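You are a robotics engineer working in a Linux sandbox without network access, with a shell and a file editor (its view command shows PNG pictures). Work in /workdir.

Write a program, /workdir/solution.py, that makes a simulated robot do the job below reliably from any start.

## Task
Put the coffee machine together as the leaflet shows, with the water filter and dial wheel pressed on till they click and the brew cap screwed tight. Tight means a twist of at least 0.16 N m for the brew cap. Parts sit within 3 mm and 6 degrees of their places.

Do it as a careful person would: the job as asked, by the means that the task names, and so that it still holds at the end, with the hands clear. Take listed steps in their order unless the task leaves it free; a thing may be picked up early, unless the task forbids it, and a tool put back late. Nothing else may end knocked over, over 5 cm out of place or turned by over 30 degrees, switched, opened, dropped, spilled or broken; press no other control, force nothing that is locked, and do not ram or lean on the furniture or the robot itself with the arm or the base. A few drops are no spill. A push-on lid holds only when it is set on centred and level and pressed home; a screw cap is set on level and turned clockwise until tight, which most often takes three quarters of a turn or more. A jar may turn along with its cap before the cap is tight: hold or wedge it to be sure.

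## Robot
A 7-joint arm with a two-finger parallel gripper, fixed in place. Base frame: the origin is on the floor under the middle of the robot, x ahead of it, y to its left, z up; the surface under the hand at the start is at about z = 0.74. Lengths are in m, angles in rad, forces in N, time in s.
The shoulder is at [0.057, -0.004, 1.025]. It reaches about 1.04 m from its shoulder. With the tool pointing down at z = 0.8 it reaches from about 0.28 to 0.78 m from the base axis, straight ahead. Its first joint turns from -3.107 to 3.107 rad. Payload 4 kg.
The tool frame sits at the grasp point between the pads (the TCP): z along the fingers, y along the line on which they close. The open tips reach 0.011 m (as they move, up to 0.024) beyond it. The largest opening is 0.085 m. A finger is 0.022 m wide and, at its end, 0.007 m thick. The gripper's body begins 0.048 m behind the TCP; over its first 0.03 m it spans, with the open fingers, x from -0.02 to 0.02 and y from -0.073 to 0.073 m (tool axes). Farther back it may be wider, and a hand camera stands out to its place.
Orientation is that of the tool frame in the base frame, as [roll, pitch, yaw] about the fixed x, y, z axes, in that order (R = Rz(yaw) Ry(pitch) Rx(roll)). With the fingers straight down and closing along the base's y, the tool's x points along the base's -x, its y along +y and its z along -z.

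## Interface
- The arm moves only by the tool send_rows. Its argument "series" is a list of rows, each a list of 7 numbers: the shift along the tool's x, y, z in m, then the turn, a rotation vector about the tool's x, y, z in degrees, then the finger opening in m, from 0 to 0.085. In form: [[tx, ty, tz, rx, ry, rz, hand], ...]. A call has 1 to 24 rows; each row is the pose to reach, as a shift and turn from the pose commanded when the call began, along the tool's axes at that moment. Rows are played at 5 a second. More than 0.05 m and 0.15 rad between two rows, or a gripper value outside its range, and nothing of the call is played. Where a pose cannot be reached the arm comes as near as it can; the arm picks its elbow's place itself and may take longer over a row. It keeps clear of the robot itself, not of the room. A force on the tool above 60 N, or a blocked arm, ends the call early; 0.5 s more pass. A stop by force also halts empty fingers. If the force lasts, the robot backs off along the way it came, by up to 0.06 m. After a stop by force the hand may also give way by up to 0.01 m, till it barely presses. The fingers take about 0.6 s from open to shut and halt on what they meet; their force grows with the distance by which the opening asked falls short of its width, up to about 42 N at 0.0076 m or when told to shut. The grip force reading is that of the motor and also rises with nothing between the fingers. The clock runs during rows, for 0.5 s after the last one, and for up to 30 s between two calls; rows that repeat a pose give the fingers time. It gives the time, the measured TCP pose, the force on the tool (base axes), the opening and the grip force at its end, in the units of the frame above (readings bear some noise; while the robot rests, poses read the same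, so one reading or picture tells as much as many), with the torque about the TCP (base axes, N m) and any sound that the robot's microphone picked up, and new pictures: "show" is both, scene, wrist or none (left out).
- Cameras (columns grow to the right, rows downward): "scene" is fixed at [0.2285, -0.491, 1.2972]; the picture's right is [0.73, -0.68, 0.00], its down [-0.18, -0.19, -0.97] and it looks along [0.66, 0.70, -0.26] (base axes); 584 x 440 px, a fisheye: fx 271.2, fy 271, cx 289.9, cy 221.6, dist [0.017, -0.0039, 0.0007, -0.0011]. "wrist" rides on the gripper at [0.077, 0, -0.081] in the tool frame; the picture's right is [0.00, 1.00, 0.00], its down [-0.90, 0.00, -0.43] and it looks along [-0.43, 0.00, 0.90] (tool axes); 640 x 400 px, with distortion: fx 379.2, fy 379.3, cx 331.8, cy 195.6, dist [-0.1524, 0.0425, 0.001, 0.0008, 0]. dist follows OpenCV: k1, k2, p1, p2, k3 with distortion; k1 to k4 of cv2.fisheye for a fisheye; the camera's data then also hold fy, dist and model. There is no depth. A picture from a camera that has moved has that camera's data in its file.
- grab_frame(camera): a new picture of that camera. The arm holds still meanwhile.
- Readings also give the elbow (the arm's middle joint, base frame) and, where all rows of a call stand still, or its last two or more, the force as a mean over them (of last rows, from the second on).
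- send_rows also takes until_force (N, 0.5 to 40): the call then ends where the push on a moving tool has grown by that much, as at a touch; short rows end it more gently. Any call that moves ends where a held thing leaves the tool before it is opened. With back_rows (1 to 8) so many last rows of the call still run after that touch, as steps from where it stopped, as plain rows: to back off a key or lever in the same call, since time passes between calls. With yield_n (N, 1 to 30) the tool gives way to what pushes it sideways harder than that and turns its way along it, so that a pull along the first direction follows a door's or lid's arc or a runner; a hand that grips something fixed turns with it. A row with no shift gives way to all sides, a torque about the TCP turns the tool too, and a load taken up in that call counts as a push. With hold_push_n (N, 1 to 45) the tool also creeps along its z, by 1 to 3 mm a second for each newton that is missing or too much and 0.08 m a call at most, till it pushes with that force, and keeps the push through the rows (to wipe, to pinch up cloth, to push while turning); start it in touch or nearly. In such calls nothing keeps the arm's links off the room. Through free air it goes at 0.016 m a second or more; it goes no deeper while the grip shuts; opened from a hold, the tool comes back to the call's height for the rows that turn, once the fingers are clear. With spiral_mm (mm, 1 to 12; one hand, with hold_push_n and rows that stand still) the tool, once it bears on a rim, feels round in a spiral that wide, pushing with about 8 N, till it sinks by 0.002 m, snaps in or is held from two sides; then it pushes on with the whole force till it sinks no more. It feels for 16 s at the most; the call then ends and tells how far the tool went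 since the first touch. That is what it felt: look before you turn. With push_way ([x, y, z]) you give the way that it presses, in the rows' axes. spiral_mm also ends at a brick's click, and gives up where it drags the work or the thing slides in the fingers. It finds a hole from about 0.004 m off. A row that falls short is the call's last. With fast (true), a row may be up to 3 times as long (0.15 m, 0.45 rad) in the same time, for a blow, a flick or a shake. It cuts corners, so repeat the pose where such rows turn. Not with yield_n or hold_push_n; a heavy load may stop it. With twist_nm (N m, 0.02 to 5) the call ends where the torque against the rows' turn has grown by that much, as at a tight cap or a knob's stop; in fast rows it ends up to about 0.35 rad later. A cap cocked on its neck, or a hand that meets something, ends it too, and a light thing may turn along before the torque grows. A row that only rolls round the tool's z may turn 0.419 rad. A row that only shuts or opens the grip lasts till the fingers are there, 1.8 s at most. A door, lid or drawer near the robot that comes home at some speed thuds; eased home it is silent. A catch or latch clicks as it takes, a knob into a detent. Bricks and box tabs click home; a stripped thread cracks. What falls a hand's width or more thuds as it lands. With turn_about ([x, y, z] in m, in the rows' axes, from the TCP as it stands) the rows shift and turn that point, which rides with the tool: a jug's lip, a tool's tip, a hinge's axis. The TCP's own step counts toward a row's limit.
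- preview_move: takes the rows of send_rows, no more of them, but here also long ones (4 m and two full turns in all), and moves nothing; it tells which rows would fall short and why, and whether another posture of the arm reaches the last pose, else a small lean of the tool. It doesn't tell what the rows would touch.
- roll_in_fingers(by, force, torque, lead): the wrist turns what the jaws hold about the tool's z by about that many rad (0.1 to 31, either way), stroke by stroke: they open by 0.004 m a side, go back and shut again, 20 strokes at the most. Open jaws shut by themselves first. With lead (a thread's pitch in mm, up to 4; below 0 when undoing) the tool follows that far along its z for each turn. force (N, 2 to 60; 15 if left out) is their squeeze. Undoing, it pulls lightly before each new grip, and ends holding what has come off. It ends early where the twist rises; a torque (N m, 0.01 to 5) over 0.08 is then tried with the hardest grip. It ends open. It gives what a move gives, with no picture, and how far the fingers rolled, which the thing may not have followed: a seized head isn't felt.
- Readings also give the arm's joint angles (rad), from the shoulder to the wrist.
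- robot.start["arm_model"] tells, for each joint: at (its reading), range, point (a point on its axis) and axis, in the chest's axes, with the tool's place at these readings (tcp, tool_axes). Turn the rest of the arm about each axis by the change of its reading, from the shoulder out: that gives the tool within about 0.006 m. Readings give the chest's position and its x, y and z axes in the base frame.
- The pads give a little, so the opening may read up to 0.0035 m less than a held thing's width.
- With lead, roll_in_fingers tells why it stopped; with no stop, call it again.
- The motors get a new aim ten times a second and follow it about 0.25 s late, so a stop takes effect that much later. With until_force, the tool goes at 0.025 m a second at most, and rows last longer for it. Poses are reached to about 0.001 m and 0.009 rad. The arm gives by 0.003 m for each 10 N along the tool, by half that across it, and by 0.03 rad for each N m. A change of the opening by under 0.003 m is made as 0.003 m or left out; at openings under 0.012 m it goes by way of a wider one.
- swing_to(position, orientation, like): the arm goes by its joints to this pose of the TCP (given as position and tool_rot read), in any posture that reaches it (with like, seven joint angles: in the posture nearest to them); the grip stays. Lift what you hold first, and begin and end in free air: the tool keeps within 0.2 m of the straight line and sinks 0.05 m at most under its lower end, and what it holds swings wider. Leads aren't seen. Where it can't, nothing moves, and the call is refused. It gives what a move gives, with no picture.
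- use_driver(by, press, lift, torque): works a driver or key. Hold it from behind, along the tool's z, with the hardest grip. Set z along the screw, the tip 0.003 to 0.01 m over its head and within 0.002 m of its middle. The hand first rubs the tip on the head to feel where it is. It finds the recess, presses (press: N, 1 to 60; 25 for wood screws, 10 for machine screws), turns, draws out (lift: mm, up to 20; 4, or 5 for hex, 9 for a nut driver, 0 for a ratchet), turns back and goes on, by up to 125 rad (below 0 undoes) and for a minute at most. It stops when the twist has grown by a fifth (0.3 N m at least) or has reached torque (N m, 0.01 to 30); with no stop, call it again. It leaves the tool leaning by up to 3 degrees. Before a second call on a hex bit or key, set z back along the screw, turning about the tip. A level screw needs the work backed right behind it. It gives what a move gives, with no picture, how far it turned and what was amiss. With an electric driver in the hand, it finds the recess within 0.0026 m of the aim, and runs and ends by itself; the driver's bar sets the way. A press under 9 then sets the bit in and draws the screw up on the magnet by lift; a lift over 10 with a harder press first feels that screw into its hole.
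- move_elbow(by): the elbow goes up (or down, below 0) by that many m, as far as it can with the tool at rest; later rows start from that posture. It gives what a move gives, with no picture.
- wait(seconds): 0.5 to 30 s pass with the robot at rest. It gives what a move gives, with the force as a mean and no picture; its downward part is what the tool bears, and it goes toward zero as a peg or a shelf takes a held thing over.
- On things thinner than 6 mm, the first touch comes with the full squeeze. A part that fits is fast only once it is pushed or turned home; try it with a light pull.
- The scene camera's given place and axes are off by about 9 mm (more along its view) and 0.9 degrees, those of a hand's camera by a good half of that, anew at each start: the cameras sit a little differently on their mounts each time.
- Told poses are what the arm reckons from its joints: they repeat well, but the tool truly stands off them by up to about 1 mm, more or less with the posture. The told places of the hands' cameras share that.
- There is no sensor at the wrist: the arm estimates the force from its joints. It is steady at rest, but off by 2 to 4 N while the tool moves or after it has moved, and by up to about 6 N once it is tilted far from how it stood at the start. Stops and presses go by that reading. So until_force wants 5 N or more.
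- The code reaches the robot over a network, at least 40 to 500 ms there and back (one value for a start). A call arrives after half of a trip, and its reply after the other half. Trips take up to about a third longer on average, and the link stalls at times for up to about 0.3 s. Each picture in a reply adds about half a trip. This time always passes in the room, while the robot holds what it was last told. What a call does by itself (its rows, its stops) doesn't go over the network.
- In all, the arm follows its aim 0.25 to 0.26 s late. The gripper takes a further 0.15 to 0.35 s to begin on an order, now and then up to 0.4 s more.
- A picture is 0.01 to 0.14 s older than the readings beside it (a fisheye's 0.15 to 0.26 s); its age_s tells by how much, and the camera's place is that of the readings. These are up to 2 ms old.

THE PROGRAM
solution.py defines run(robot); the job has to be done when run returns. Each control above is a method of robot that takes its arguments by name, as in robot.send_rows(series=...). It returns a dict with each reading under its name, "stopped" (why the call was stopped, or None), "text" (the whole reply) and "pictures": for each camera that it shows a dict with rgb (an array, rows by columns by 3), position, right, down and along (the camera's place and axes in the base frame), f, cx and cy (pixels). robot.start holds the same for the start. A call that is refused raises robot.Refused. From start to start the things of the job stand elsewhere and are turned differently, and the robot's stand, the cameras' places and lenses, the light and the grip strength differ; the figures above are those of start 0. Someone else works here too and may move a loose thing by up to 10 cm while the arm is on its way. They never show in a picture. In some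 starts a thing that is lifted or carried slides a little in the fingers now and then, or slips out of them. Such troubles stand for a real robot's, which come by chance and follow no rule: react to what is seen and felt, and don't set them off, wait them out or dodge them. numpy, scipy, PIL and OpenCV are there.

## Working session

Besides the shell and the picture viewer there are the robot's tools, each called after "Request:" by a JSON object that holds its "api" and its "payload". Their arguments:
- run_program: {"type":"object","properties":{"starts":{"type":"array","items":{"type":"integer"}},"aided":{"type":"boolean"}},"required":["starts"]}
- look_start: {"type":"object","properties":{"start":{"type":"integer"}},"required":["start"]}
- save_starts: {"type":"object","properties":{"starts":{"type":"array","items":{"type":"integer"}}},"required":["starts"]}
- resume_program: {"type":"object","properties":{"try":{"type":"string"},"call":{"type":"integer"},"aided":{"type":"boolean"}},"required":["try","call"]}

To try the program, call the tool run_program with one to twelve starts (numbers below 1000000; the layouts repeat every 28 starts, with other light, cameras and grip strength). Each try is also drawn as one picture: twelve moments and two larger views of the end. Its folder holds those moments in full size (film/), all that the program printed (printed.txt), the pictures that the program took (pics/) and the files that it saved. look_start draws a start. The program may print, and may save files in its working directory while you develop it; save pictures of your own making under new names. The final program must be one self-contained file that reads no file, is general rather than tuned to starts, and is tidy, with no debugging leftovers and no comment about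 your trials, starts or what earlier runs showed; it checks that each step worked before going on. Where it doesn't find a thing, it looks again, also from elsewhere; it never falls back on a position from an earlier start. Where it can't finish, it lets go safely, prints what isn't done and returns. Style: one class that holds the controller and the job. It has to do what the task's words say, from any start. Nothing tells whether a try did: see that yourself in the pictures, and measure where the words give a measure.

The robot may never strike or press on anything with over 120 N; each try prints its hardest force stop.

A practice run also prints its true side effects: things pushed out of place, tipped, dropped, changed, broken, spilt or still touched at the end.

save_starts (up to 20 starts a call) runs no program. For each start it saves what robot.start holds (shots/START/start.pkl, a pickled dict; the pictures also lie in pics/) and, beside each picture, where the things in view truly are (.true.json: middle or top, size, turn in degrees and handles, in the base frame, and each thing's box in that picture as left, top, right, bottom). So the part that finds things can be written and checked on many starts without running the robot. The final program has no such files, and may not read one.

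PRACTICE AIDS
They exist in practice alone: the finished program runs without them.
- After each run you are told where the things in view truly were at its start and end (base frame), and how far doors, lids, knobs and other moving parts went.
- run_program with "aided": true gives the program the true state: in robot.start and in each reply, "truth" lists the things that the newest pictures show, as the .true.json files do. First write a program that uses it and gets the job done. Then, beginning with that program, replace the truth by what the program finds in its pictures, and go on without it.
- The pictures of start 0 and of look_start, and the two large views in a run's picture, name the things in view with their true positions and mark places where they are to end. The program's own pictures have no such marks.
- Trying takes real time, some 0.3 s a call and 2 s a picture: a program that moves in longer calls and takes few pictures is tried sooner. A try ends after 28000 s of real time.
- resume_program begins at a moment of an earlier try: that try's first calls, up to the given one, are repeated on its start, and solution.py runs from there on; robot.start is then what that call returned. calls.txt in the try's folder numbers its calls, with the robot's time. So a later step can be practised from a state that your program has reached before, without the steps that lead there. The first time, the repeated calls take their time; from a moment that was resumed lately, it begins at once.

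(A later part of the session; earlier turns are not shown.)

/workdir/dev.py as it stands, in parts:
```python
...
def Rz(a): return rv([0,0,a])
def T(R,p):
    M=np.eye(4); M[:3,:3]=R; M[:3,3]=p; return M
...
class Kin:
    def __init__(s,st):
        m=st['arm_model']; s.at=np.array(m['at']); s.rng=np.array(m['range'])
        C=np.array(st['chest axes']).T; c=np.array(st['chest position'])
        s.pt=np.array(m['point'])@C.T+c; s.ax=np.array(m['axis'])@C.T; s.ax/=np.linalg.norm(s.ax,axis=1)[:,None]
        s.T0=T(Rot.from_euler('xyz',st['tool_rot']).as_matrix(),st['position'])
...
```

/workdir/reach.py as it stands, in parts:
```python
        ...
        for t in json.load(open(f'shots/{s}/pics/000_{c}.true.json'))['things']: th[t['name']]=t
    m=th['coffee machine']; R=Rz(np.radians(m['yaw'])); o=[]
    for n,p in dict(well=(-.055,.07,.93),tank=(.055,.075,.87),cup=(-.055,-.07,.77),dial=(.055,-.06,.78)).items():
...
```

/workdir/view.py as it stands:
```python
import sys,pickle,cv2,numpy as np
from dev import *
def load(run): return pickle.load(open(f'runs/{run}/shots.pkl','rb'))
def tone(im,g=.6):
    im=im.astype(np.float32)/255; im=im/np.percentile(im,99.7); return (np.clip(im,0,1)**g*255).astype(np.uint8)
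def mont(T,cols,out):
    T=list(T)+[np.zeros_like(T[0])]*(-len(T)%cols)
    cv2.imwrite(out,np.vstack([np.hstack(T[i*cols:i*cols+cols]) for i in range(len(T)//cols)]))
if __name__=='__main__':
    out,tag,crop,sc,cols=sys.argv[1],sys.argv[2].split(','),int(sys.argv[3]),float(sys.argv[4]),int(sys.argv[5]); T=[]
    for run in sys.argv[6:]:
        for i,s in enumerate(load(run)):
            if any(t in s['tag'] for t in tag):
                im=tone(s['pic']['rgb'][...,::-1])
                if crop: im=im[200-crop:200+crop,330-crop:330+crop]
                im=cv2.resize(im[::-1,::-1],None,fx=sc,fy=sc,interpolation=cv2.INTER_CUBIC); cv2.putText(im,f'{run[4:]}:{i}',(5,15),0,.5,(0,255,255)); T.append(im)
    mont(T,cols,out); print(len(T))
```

View /workdir/a.png

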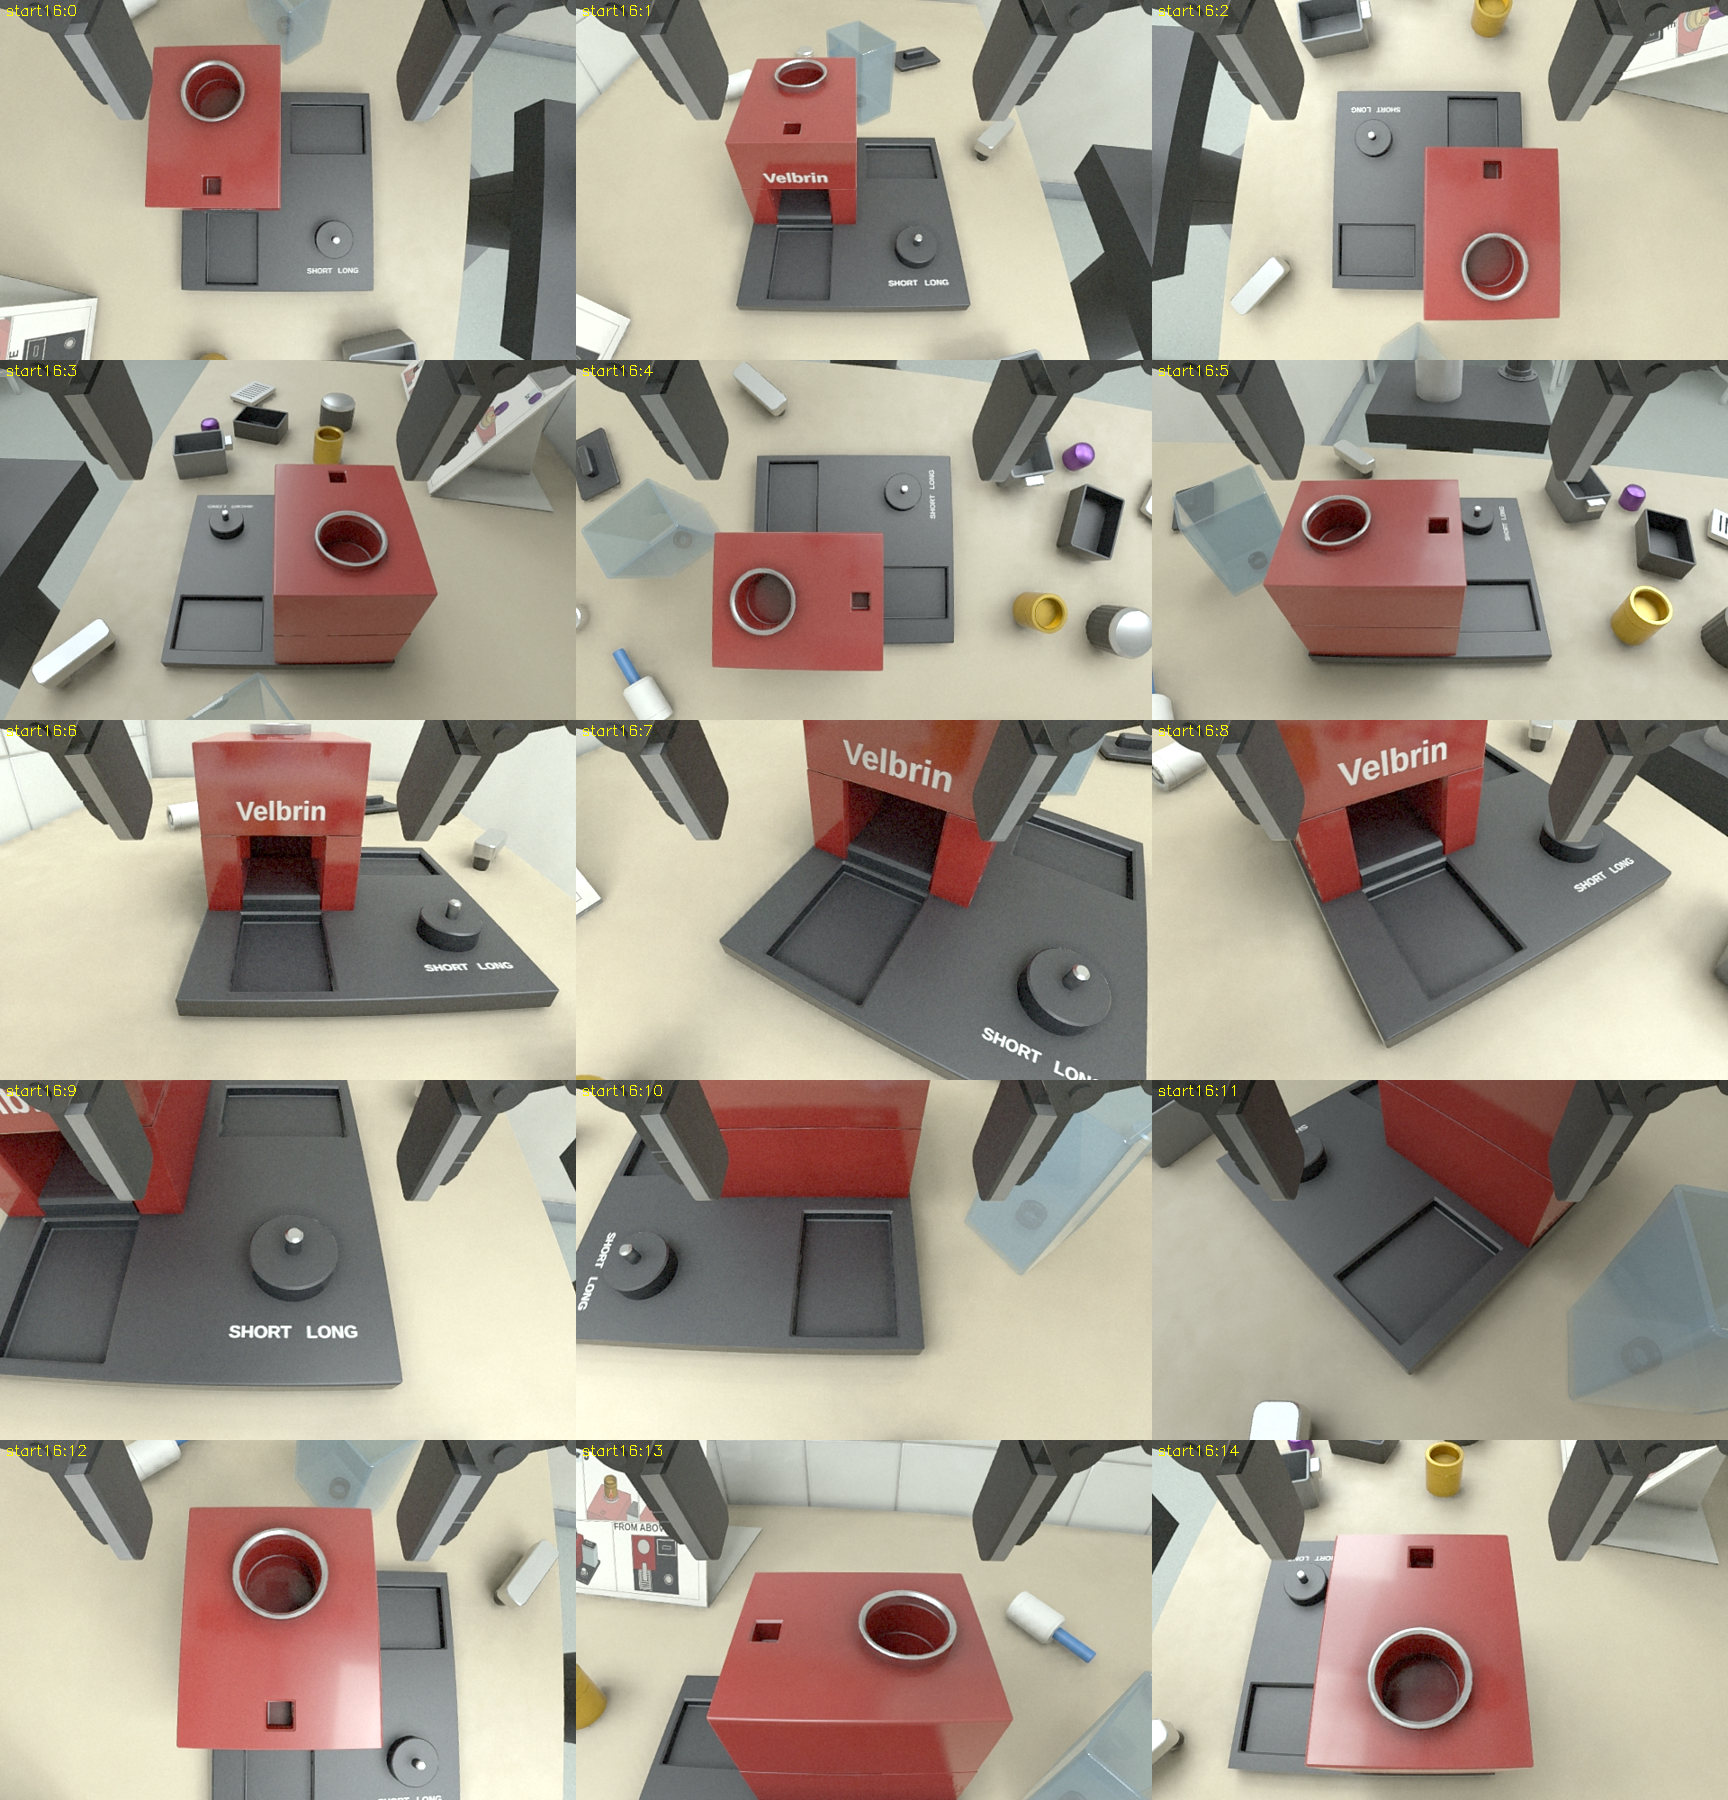

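```bash
cd /workdir; python3 view.py a.png bin,cup,grid 140 1.05 6 005_start16 005_start5; python3 view.py b.png tank,spout 150 1.0 6 005_start16 005_start5;  python3 view.py c.png 'brew,coffee capsule,filter,dial' 120 1.05 7 005_start16 005_start5
```

```text
25
21
25
```

View /workdir/a.png

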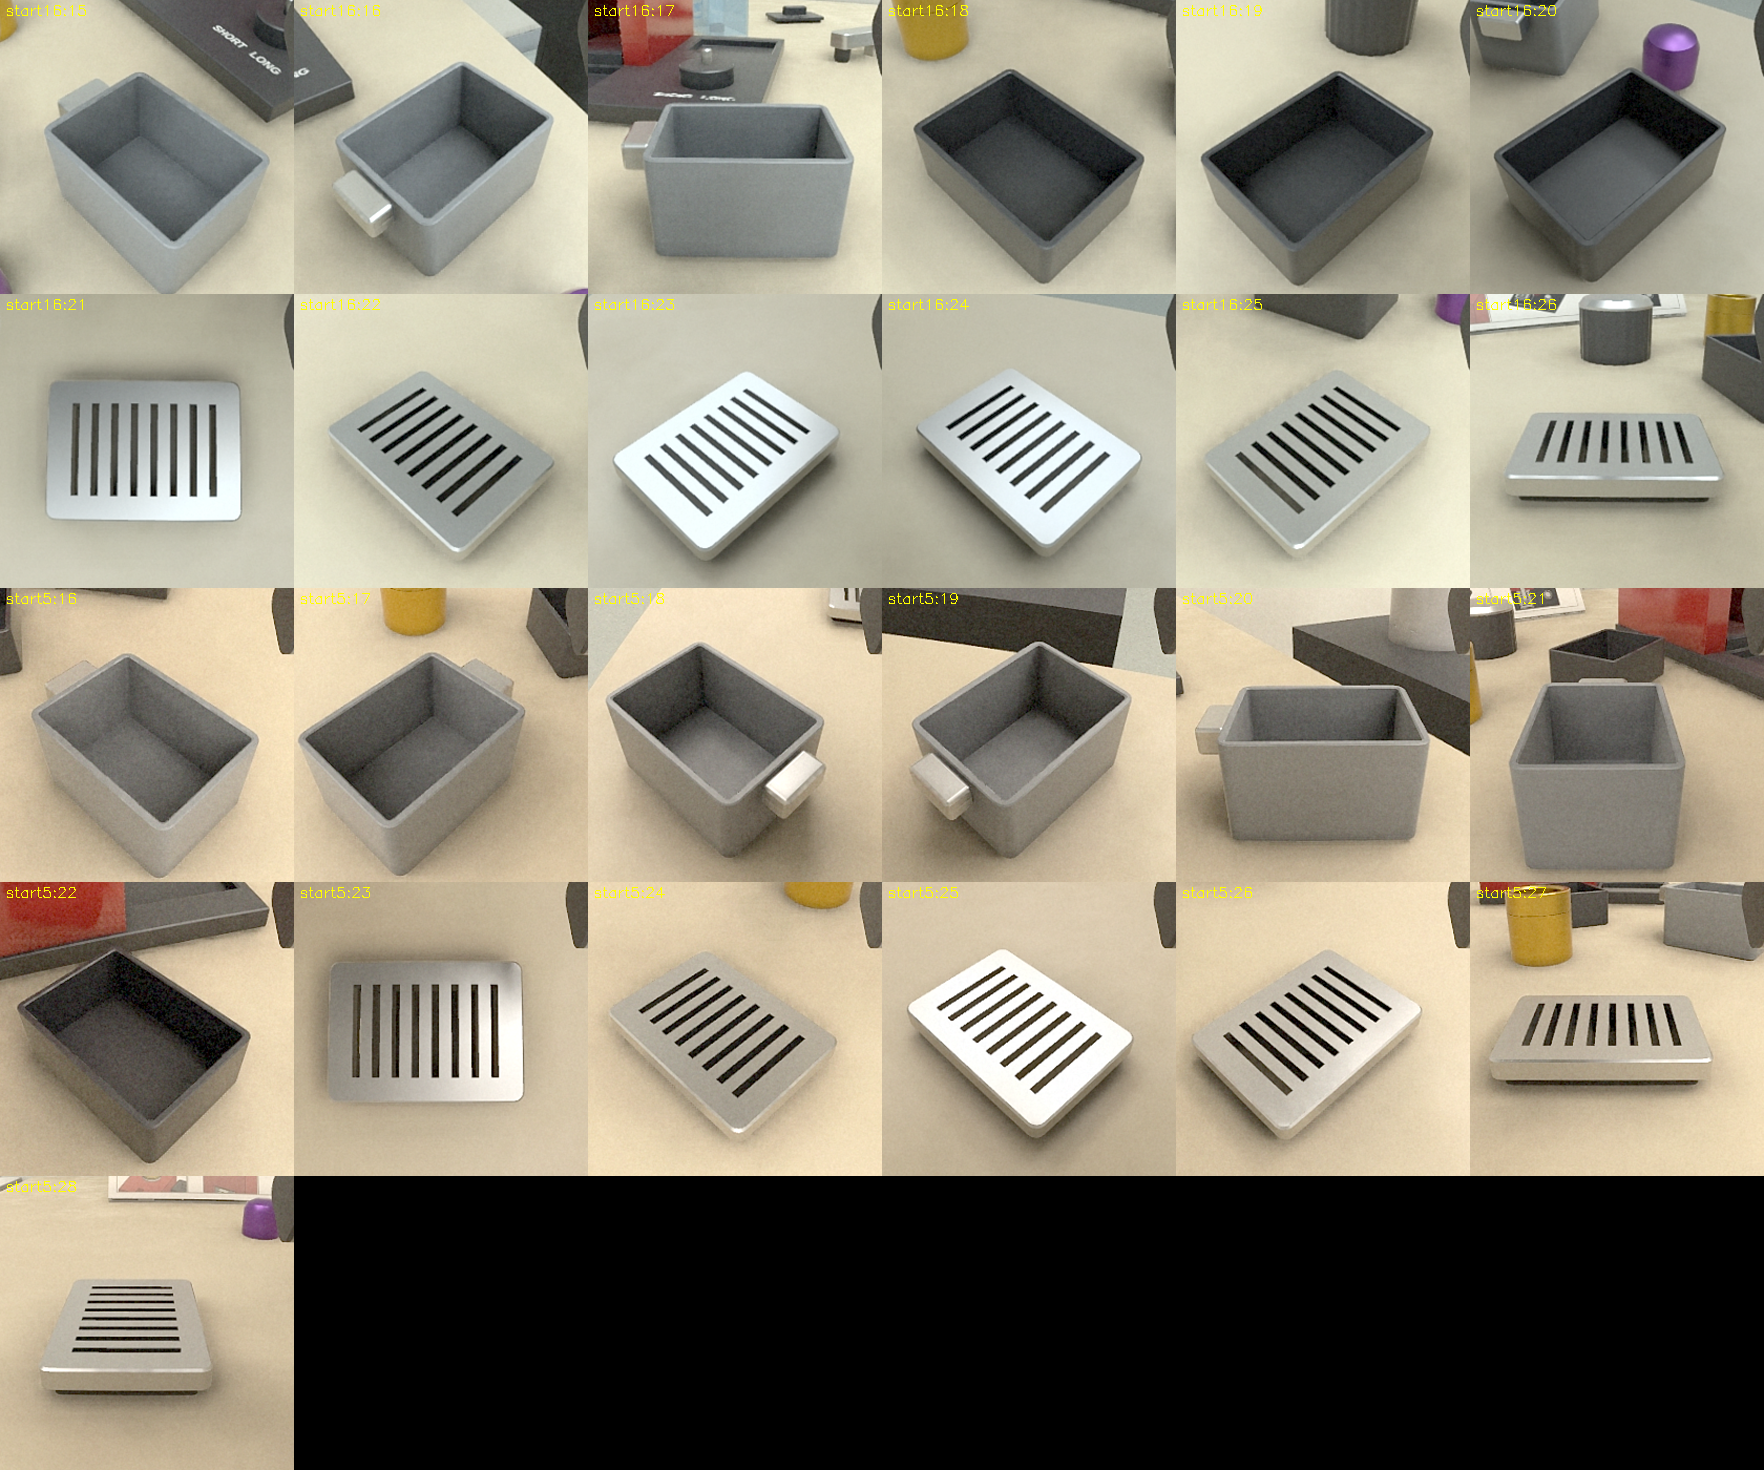

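View /workdir/b.png

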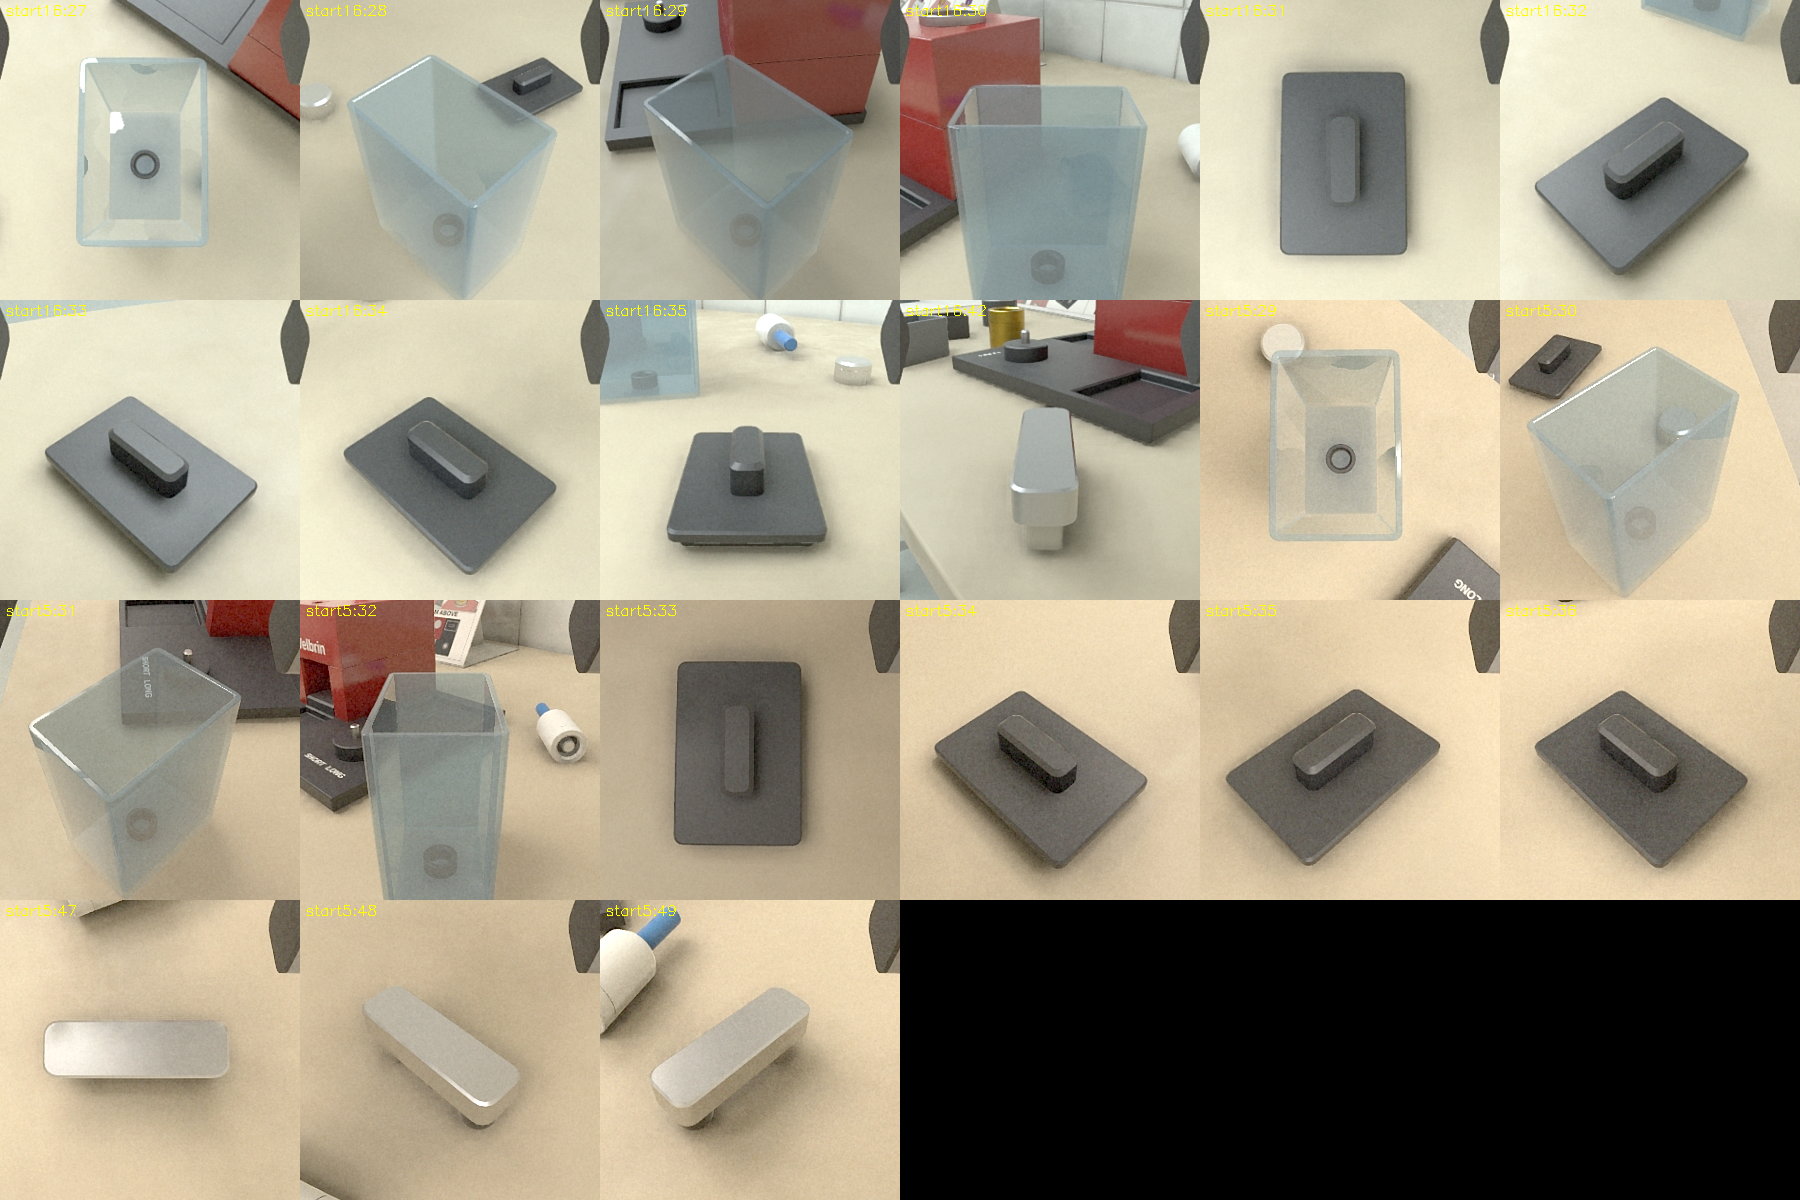

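View /workdir/c.png

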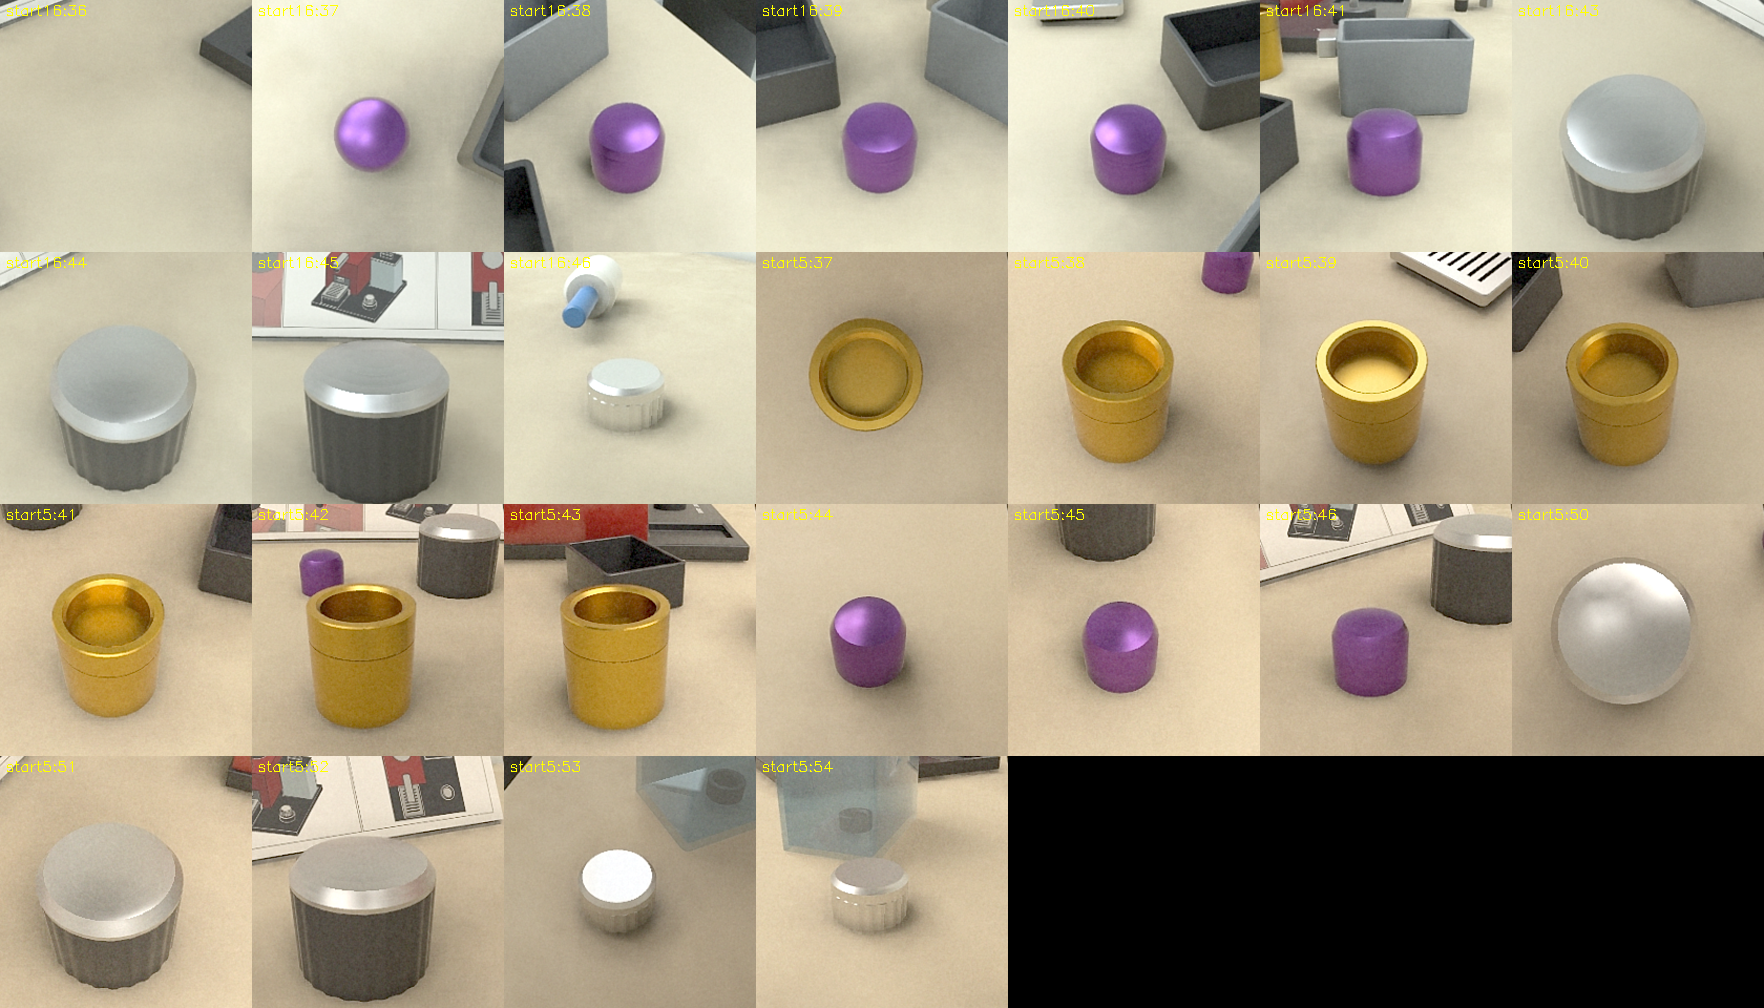

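```bash
cd /workdir; cat > rect.py <<'E'
from view import *
def proj(pic,P,C=None):
    if C is None: C=T(np.column_stack([pic['right'],pic['down'],pic['along']]),pic['position'])
    q=(P-C[:3,3])@C[:3,:3]; x,y=q[...,0]/q[...,2],q[...,1]/q[...,2]; k1,k2,p1,p2,k3=pic['dist']; r=x*x+y*y; g=1+k1*r+k2*r*r
    return np.stack([pic['f']*(x*g+2*p1*x*y+p2*(r+2*x*x))+pic['cx'],pic['fy']*(y*g+p1*(r+2*y*y)+2*p2*x*y)+pic['cy']],-1)
def rect(s,M,plane,val,ur,vr,sc=3,C=None,g=.6):
    u=np.arange(ur[0],ur[1],1/sc); v=np.arange(vr[1],vr[0],-1/sc); U,V=np.meshgrid(u,v); W=np.full_like(U,val)
    P=np.stack({'z':(U,V,W),'y':(U,W,V),'x':(W,U,V)}[plane],-1)/1000@M[:3,:3].T+M[:3,3]
    uv=proj(s['pic'],P,C).astype(np.float32); im=cv2.remap(tone(s['pic']['rgb'][...,::-1],g),uv,None,cv2.INTER_CUBIC); o=im.copy()
    for a in range(-200,200,10):
        x=int(round((a-ur[0])*sc)); y=int(round((vr[1]-a)*sc))
        cv2.line(o,(x,0),(x,9999),(0,255,0)); cv2.line(o,(0,y),(9999,y),(0,255,0))
    im=cv2.addWeighted(im,.8,o,.2,0)
    for a in range(-200,200,20 if sc<5 else 10):
        x=int(round((a-ur[0])*sc)); y=int(round((vr[1]-a)*sc))
        cv2.putText(im,str(a),(x-8,12),0,.35,(255,0,0)); cv2.putText(im,str(a),(0,y+4),0,.35,(255,0,0))
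    cv2.putText(im,f'{plane}={val}',(30,30),0,.5,(0,255,255))
    return im
def truthT(s,name):
    t=[t for t in s['truth'] if t['name']==name][0]
    return T(Rz(np.radians(t['yaw'])),[*t['centre'][:2],.74])
if __name__=='__main__':
    S=load('005_start16'); M=truthT(S[0],'coffee machine'); R=(-125,125)
    mont([rect(S[0],M,'z',12,R,R,2.4),rect(S[2],M,'z',12,R,R,2.4),rect(S[6],M,'y',-25,R,(-50,200),2.4),rect(S[0],M,'z',135,R,R,2.4),rect(S[2],M,'z',135,R,R,2.4),rect(S[5],M,'x',-110,R,(-50,200),2.4)],3,'a.png')
E
python3 rect.py
```

```text
(no output)
```

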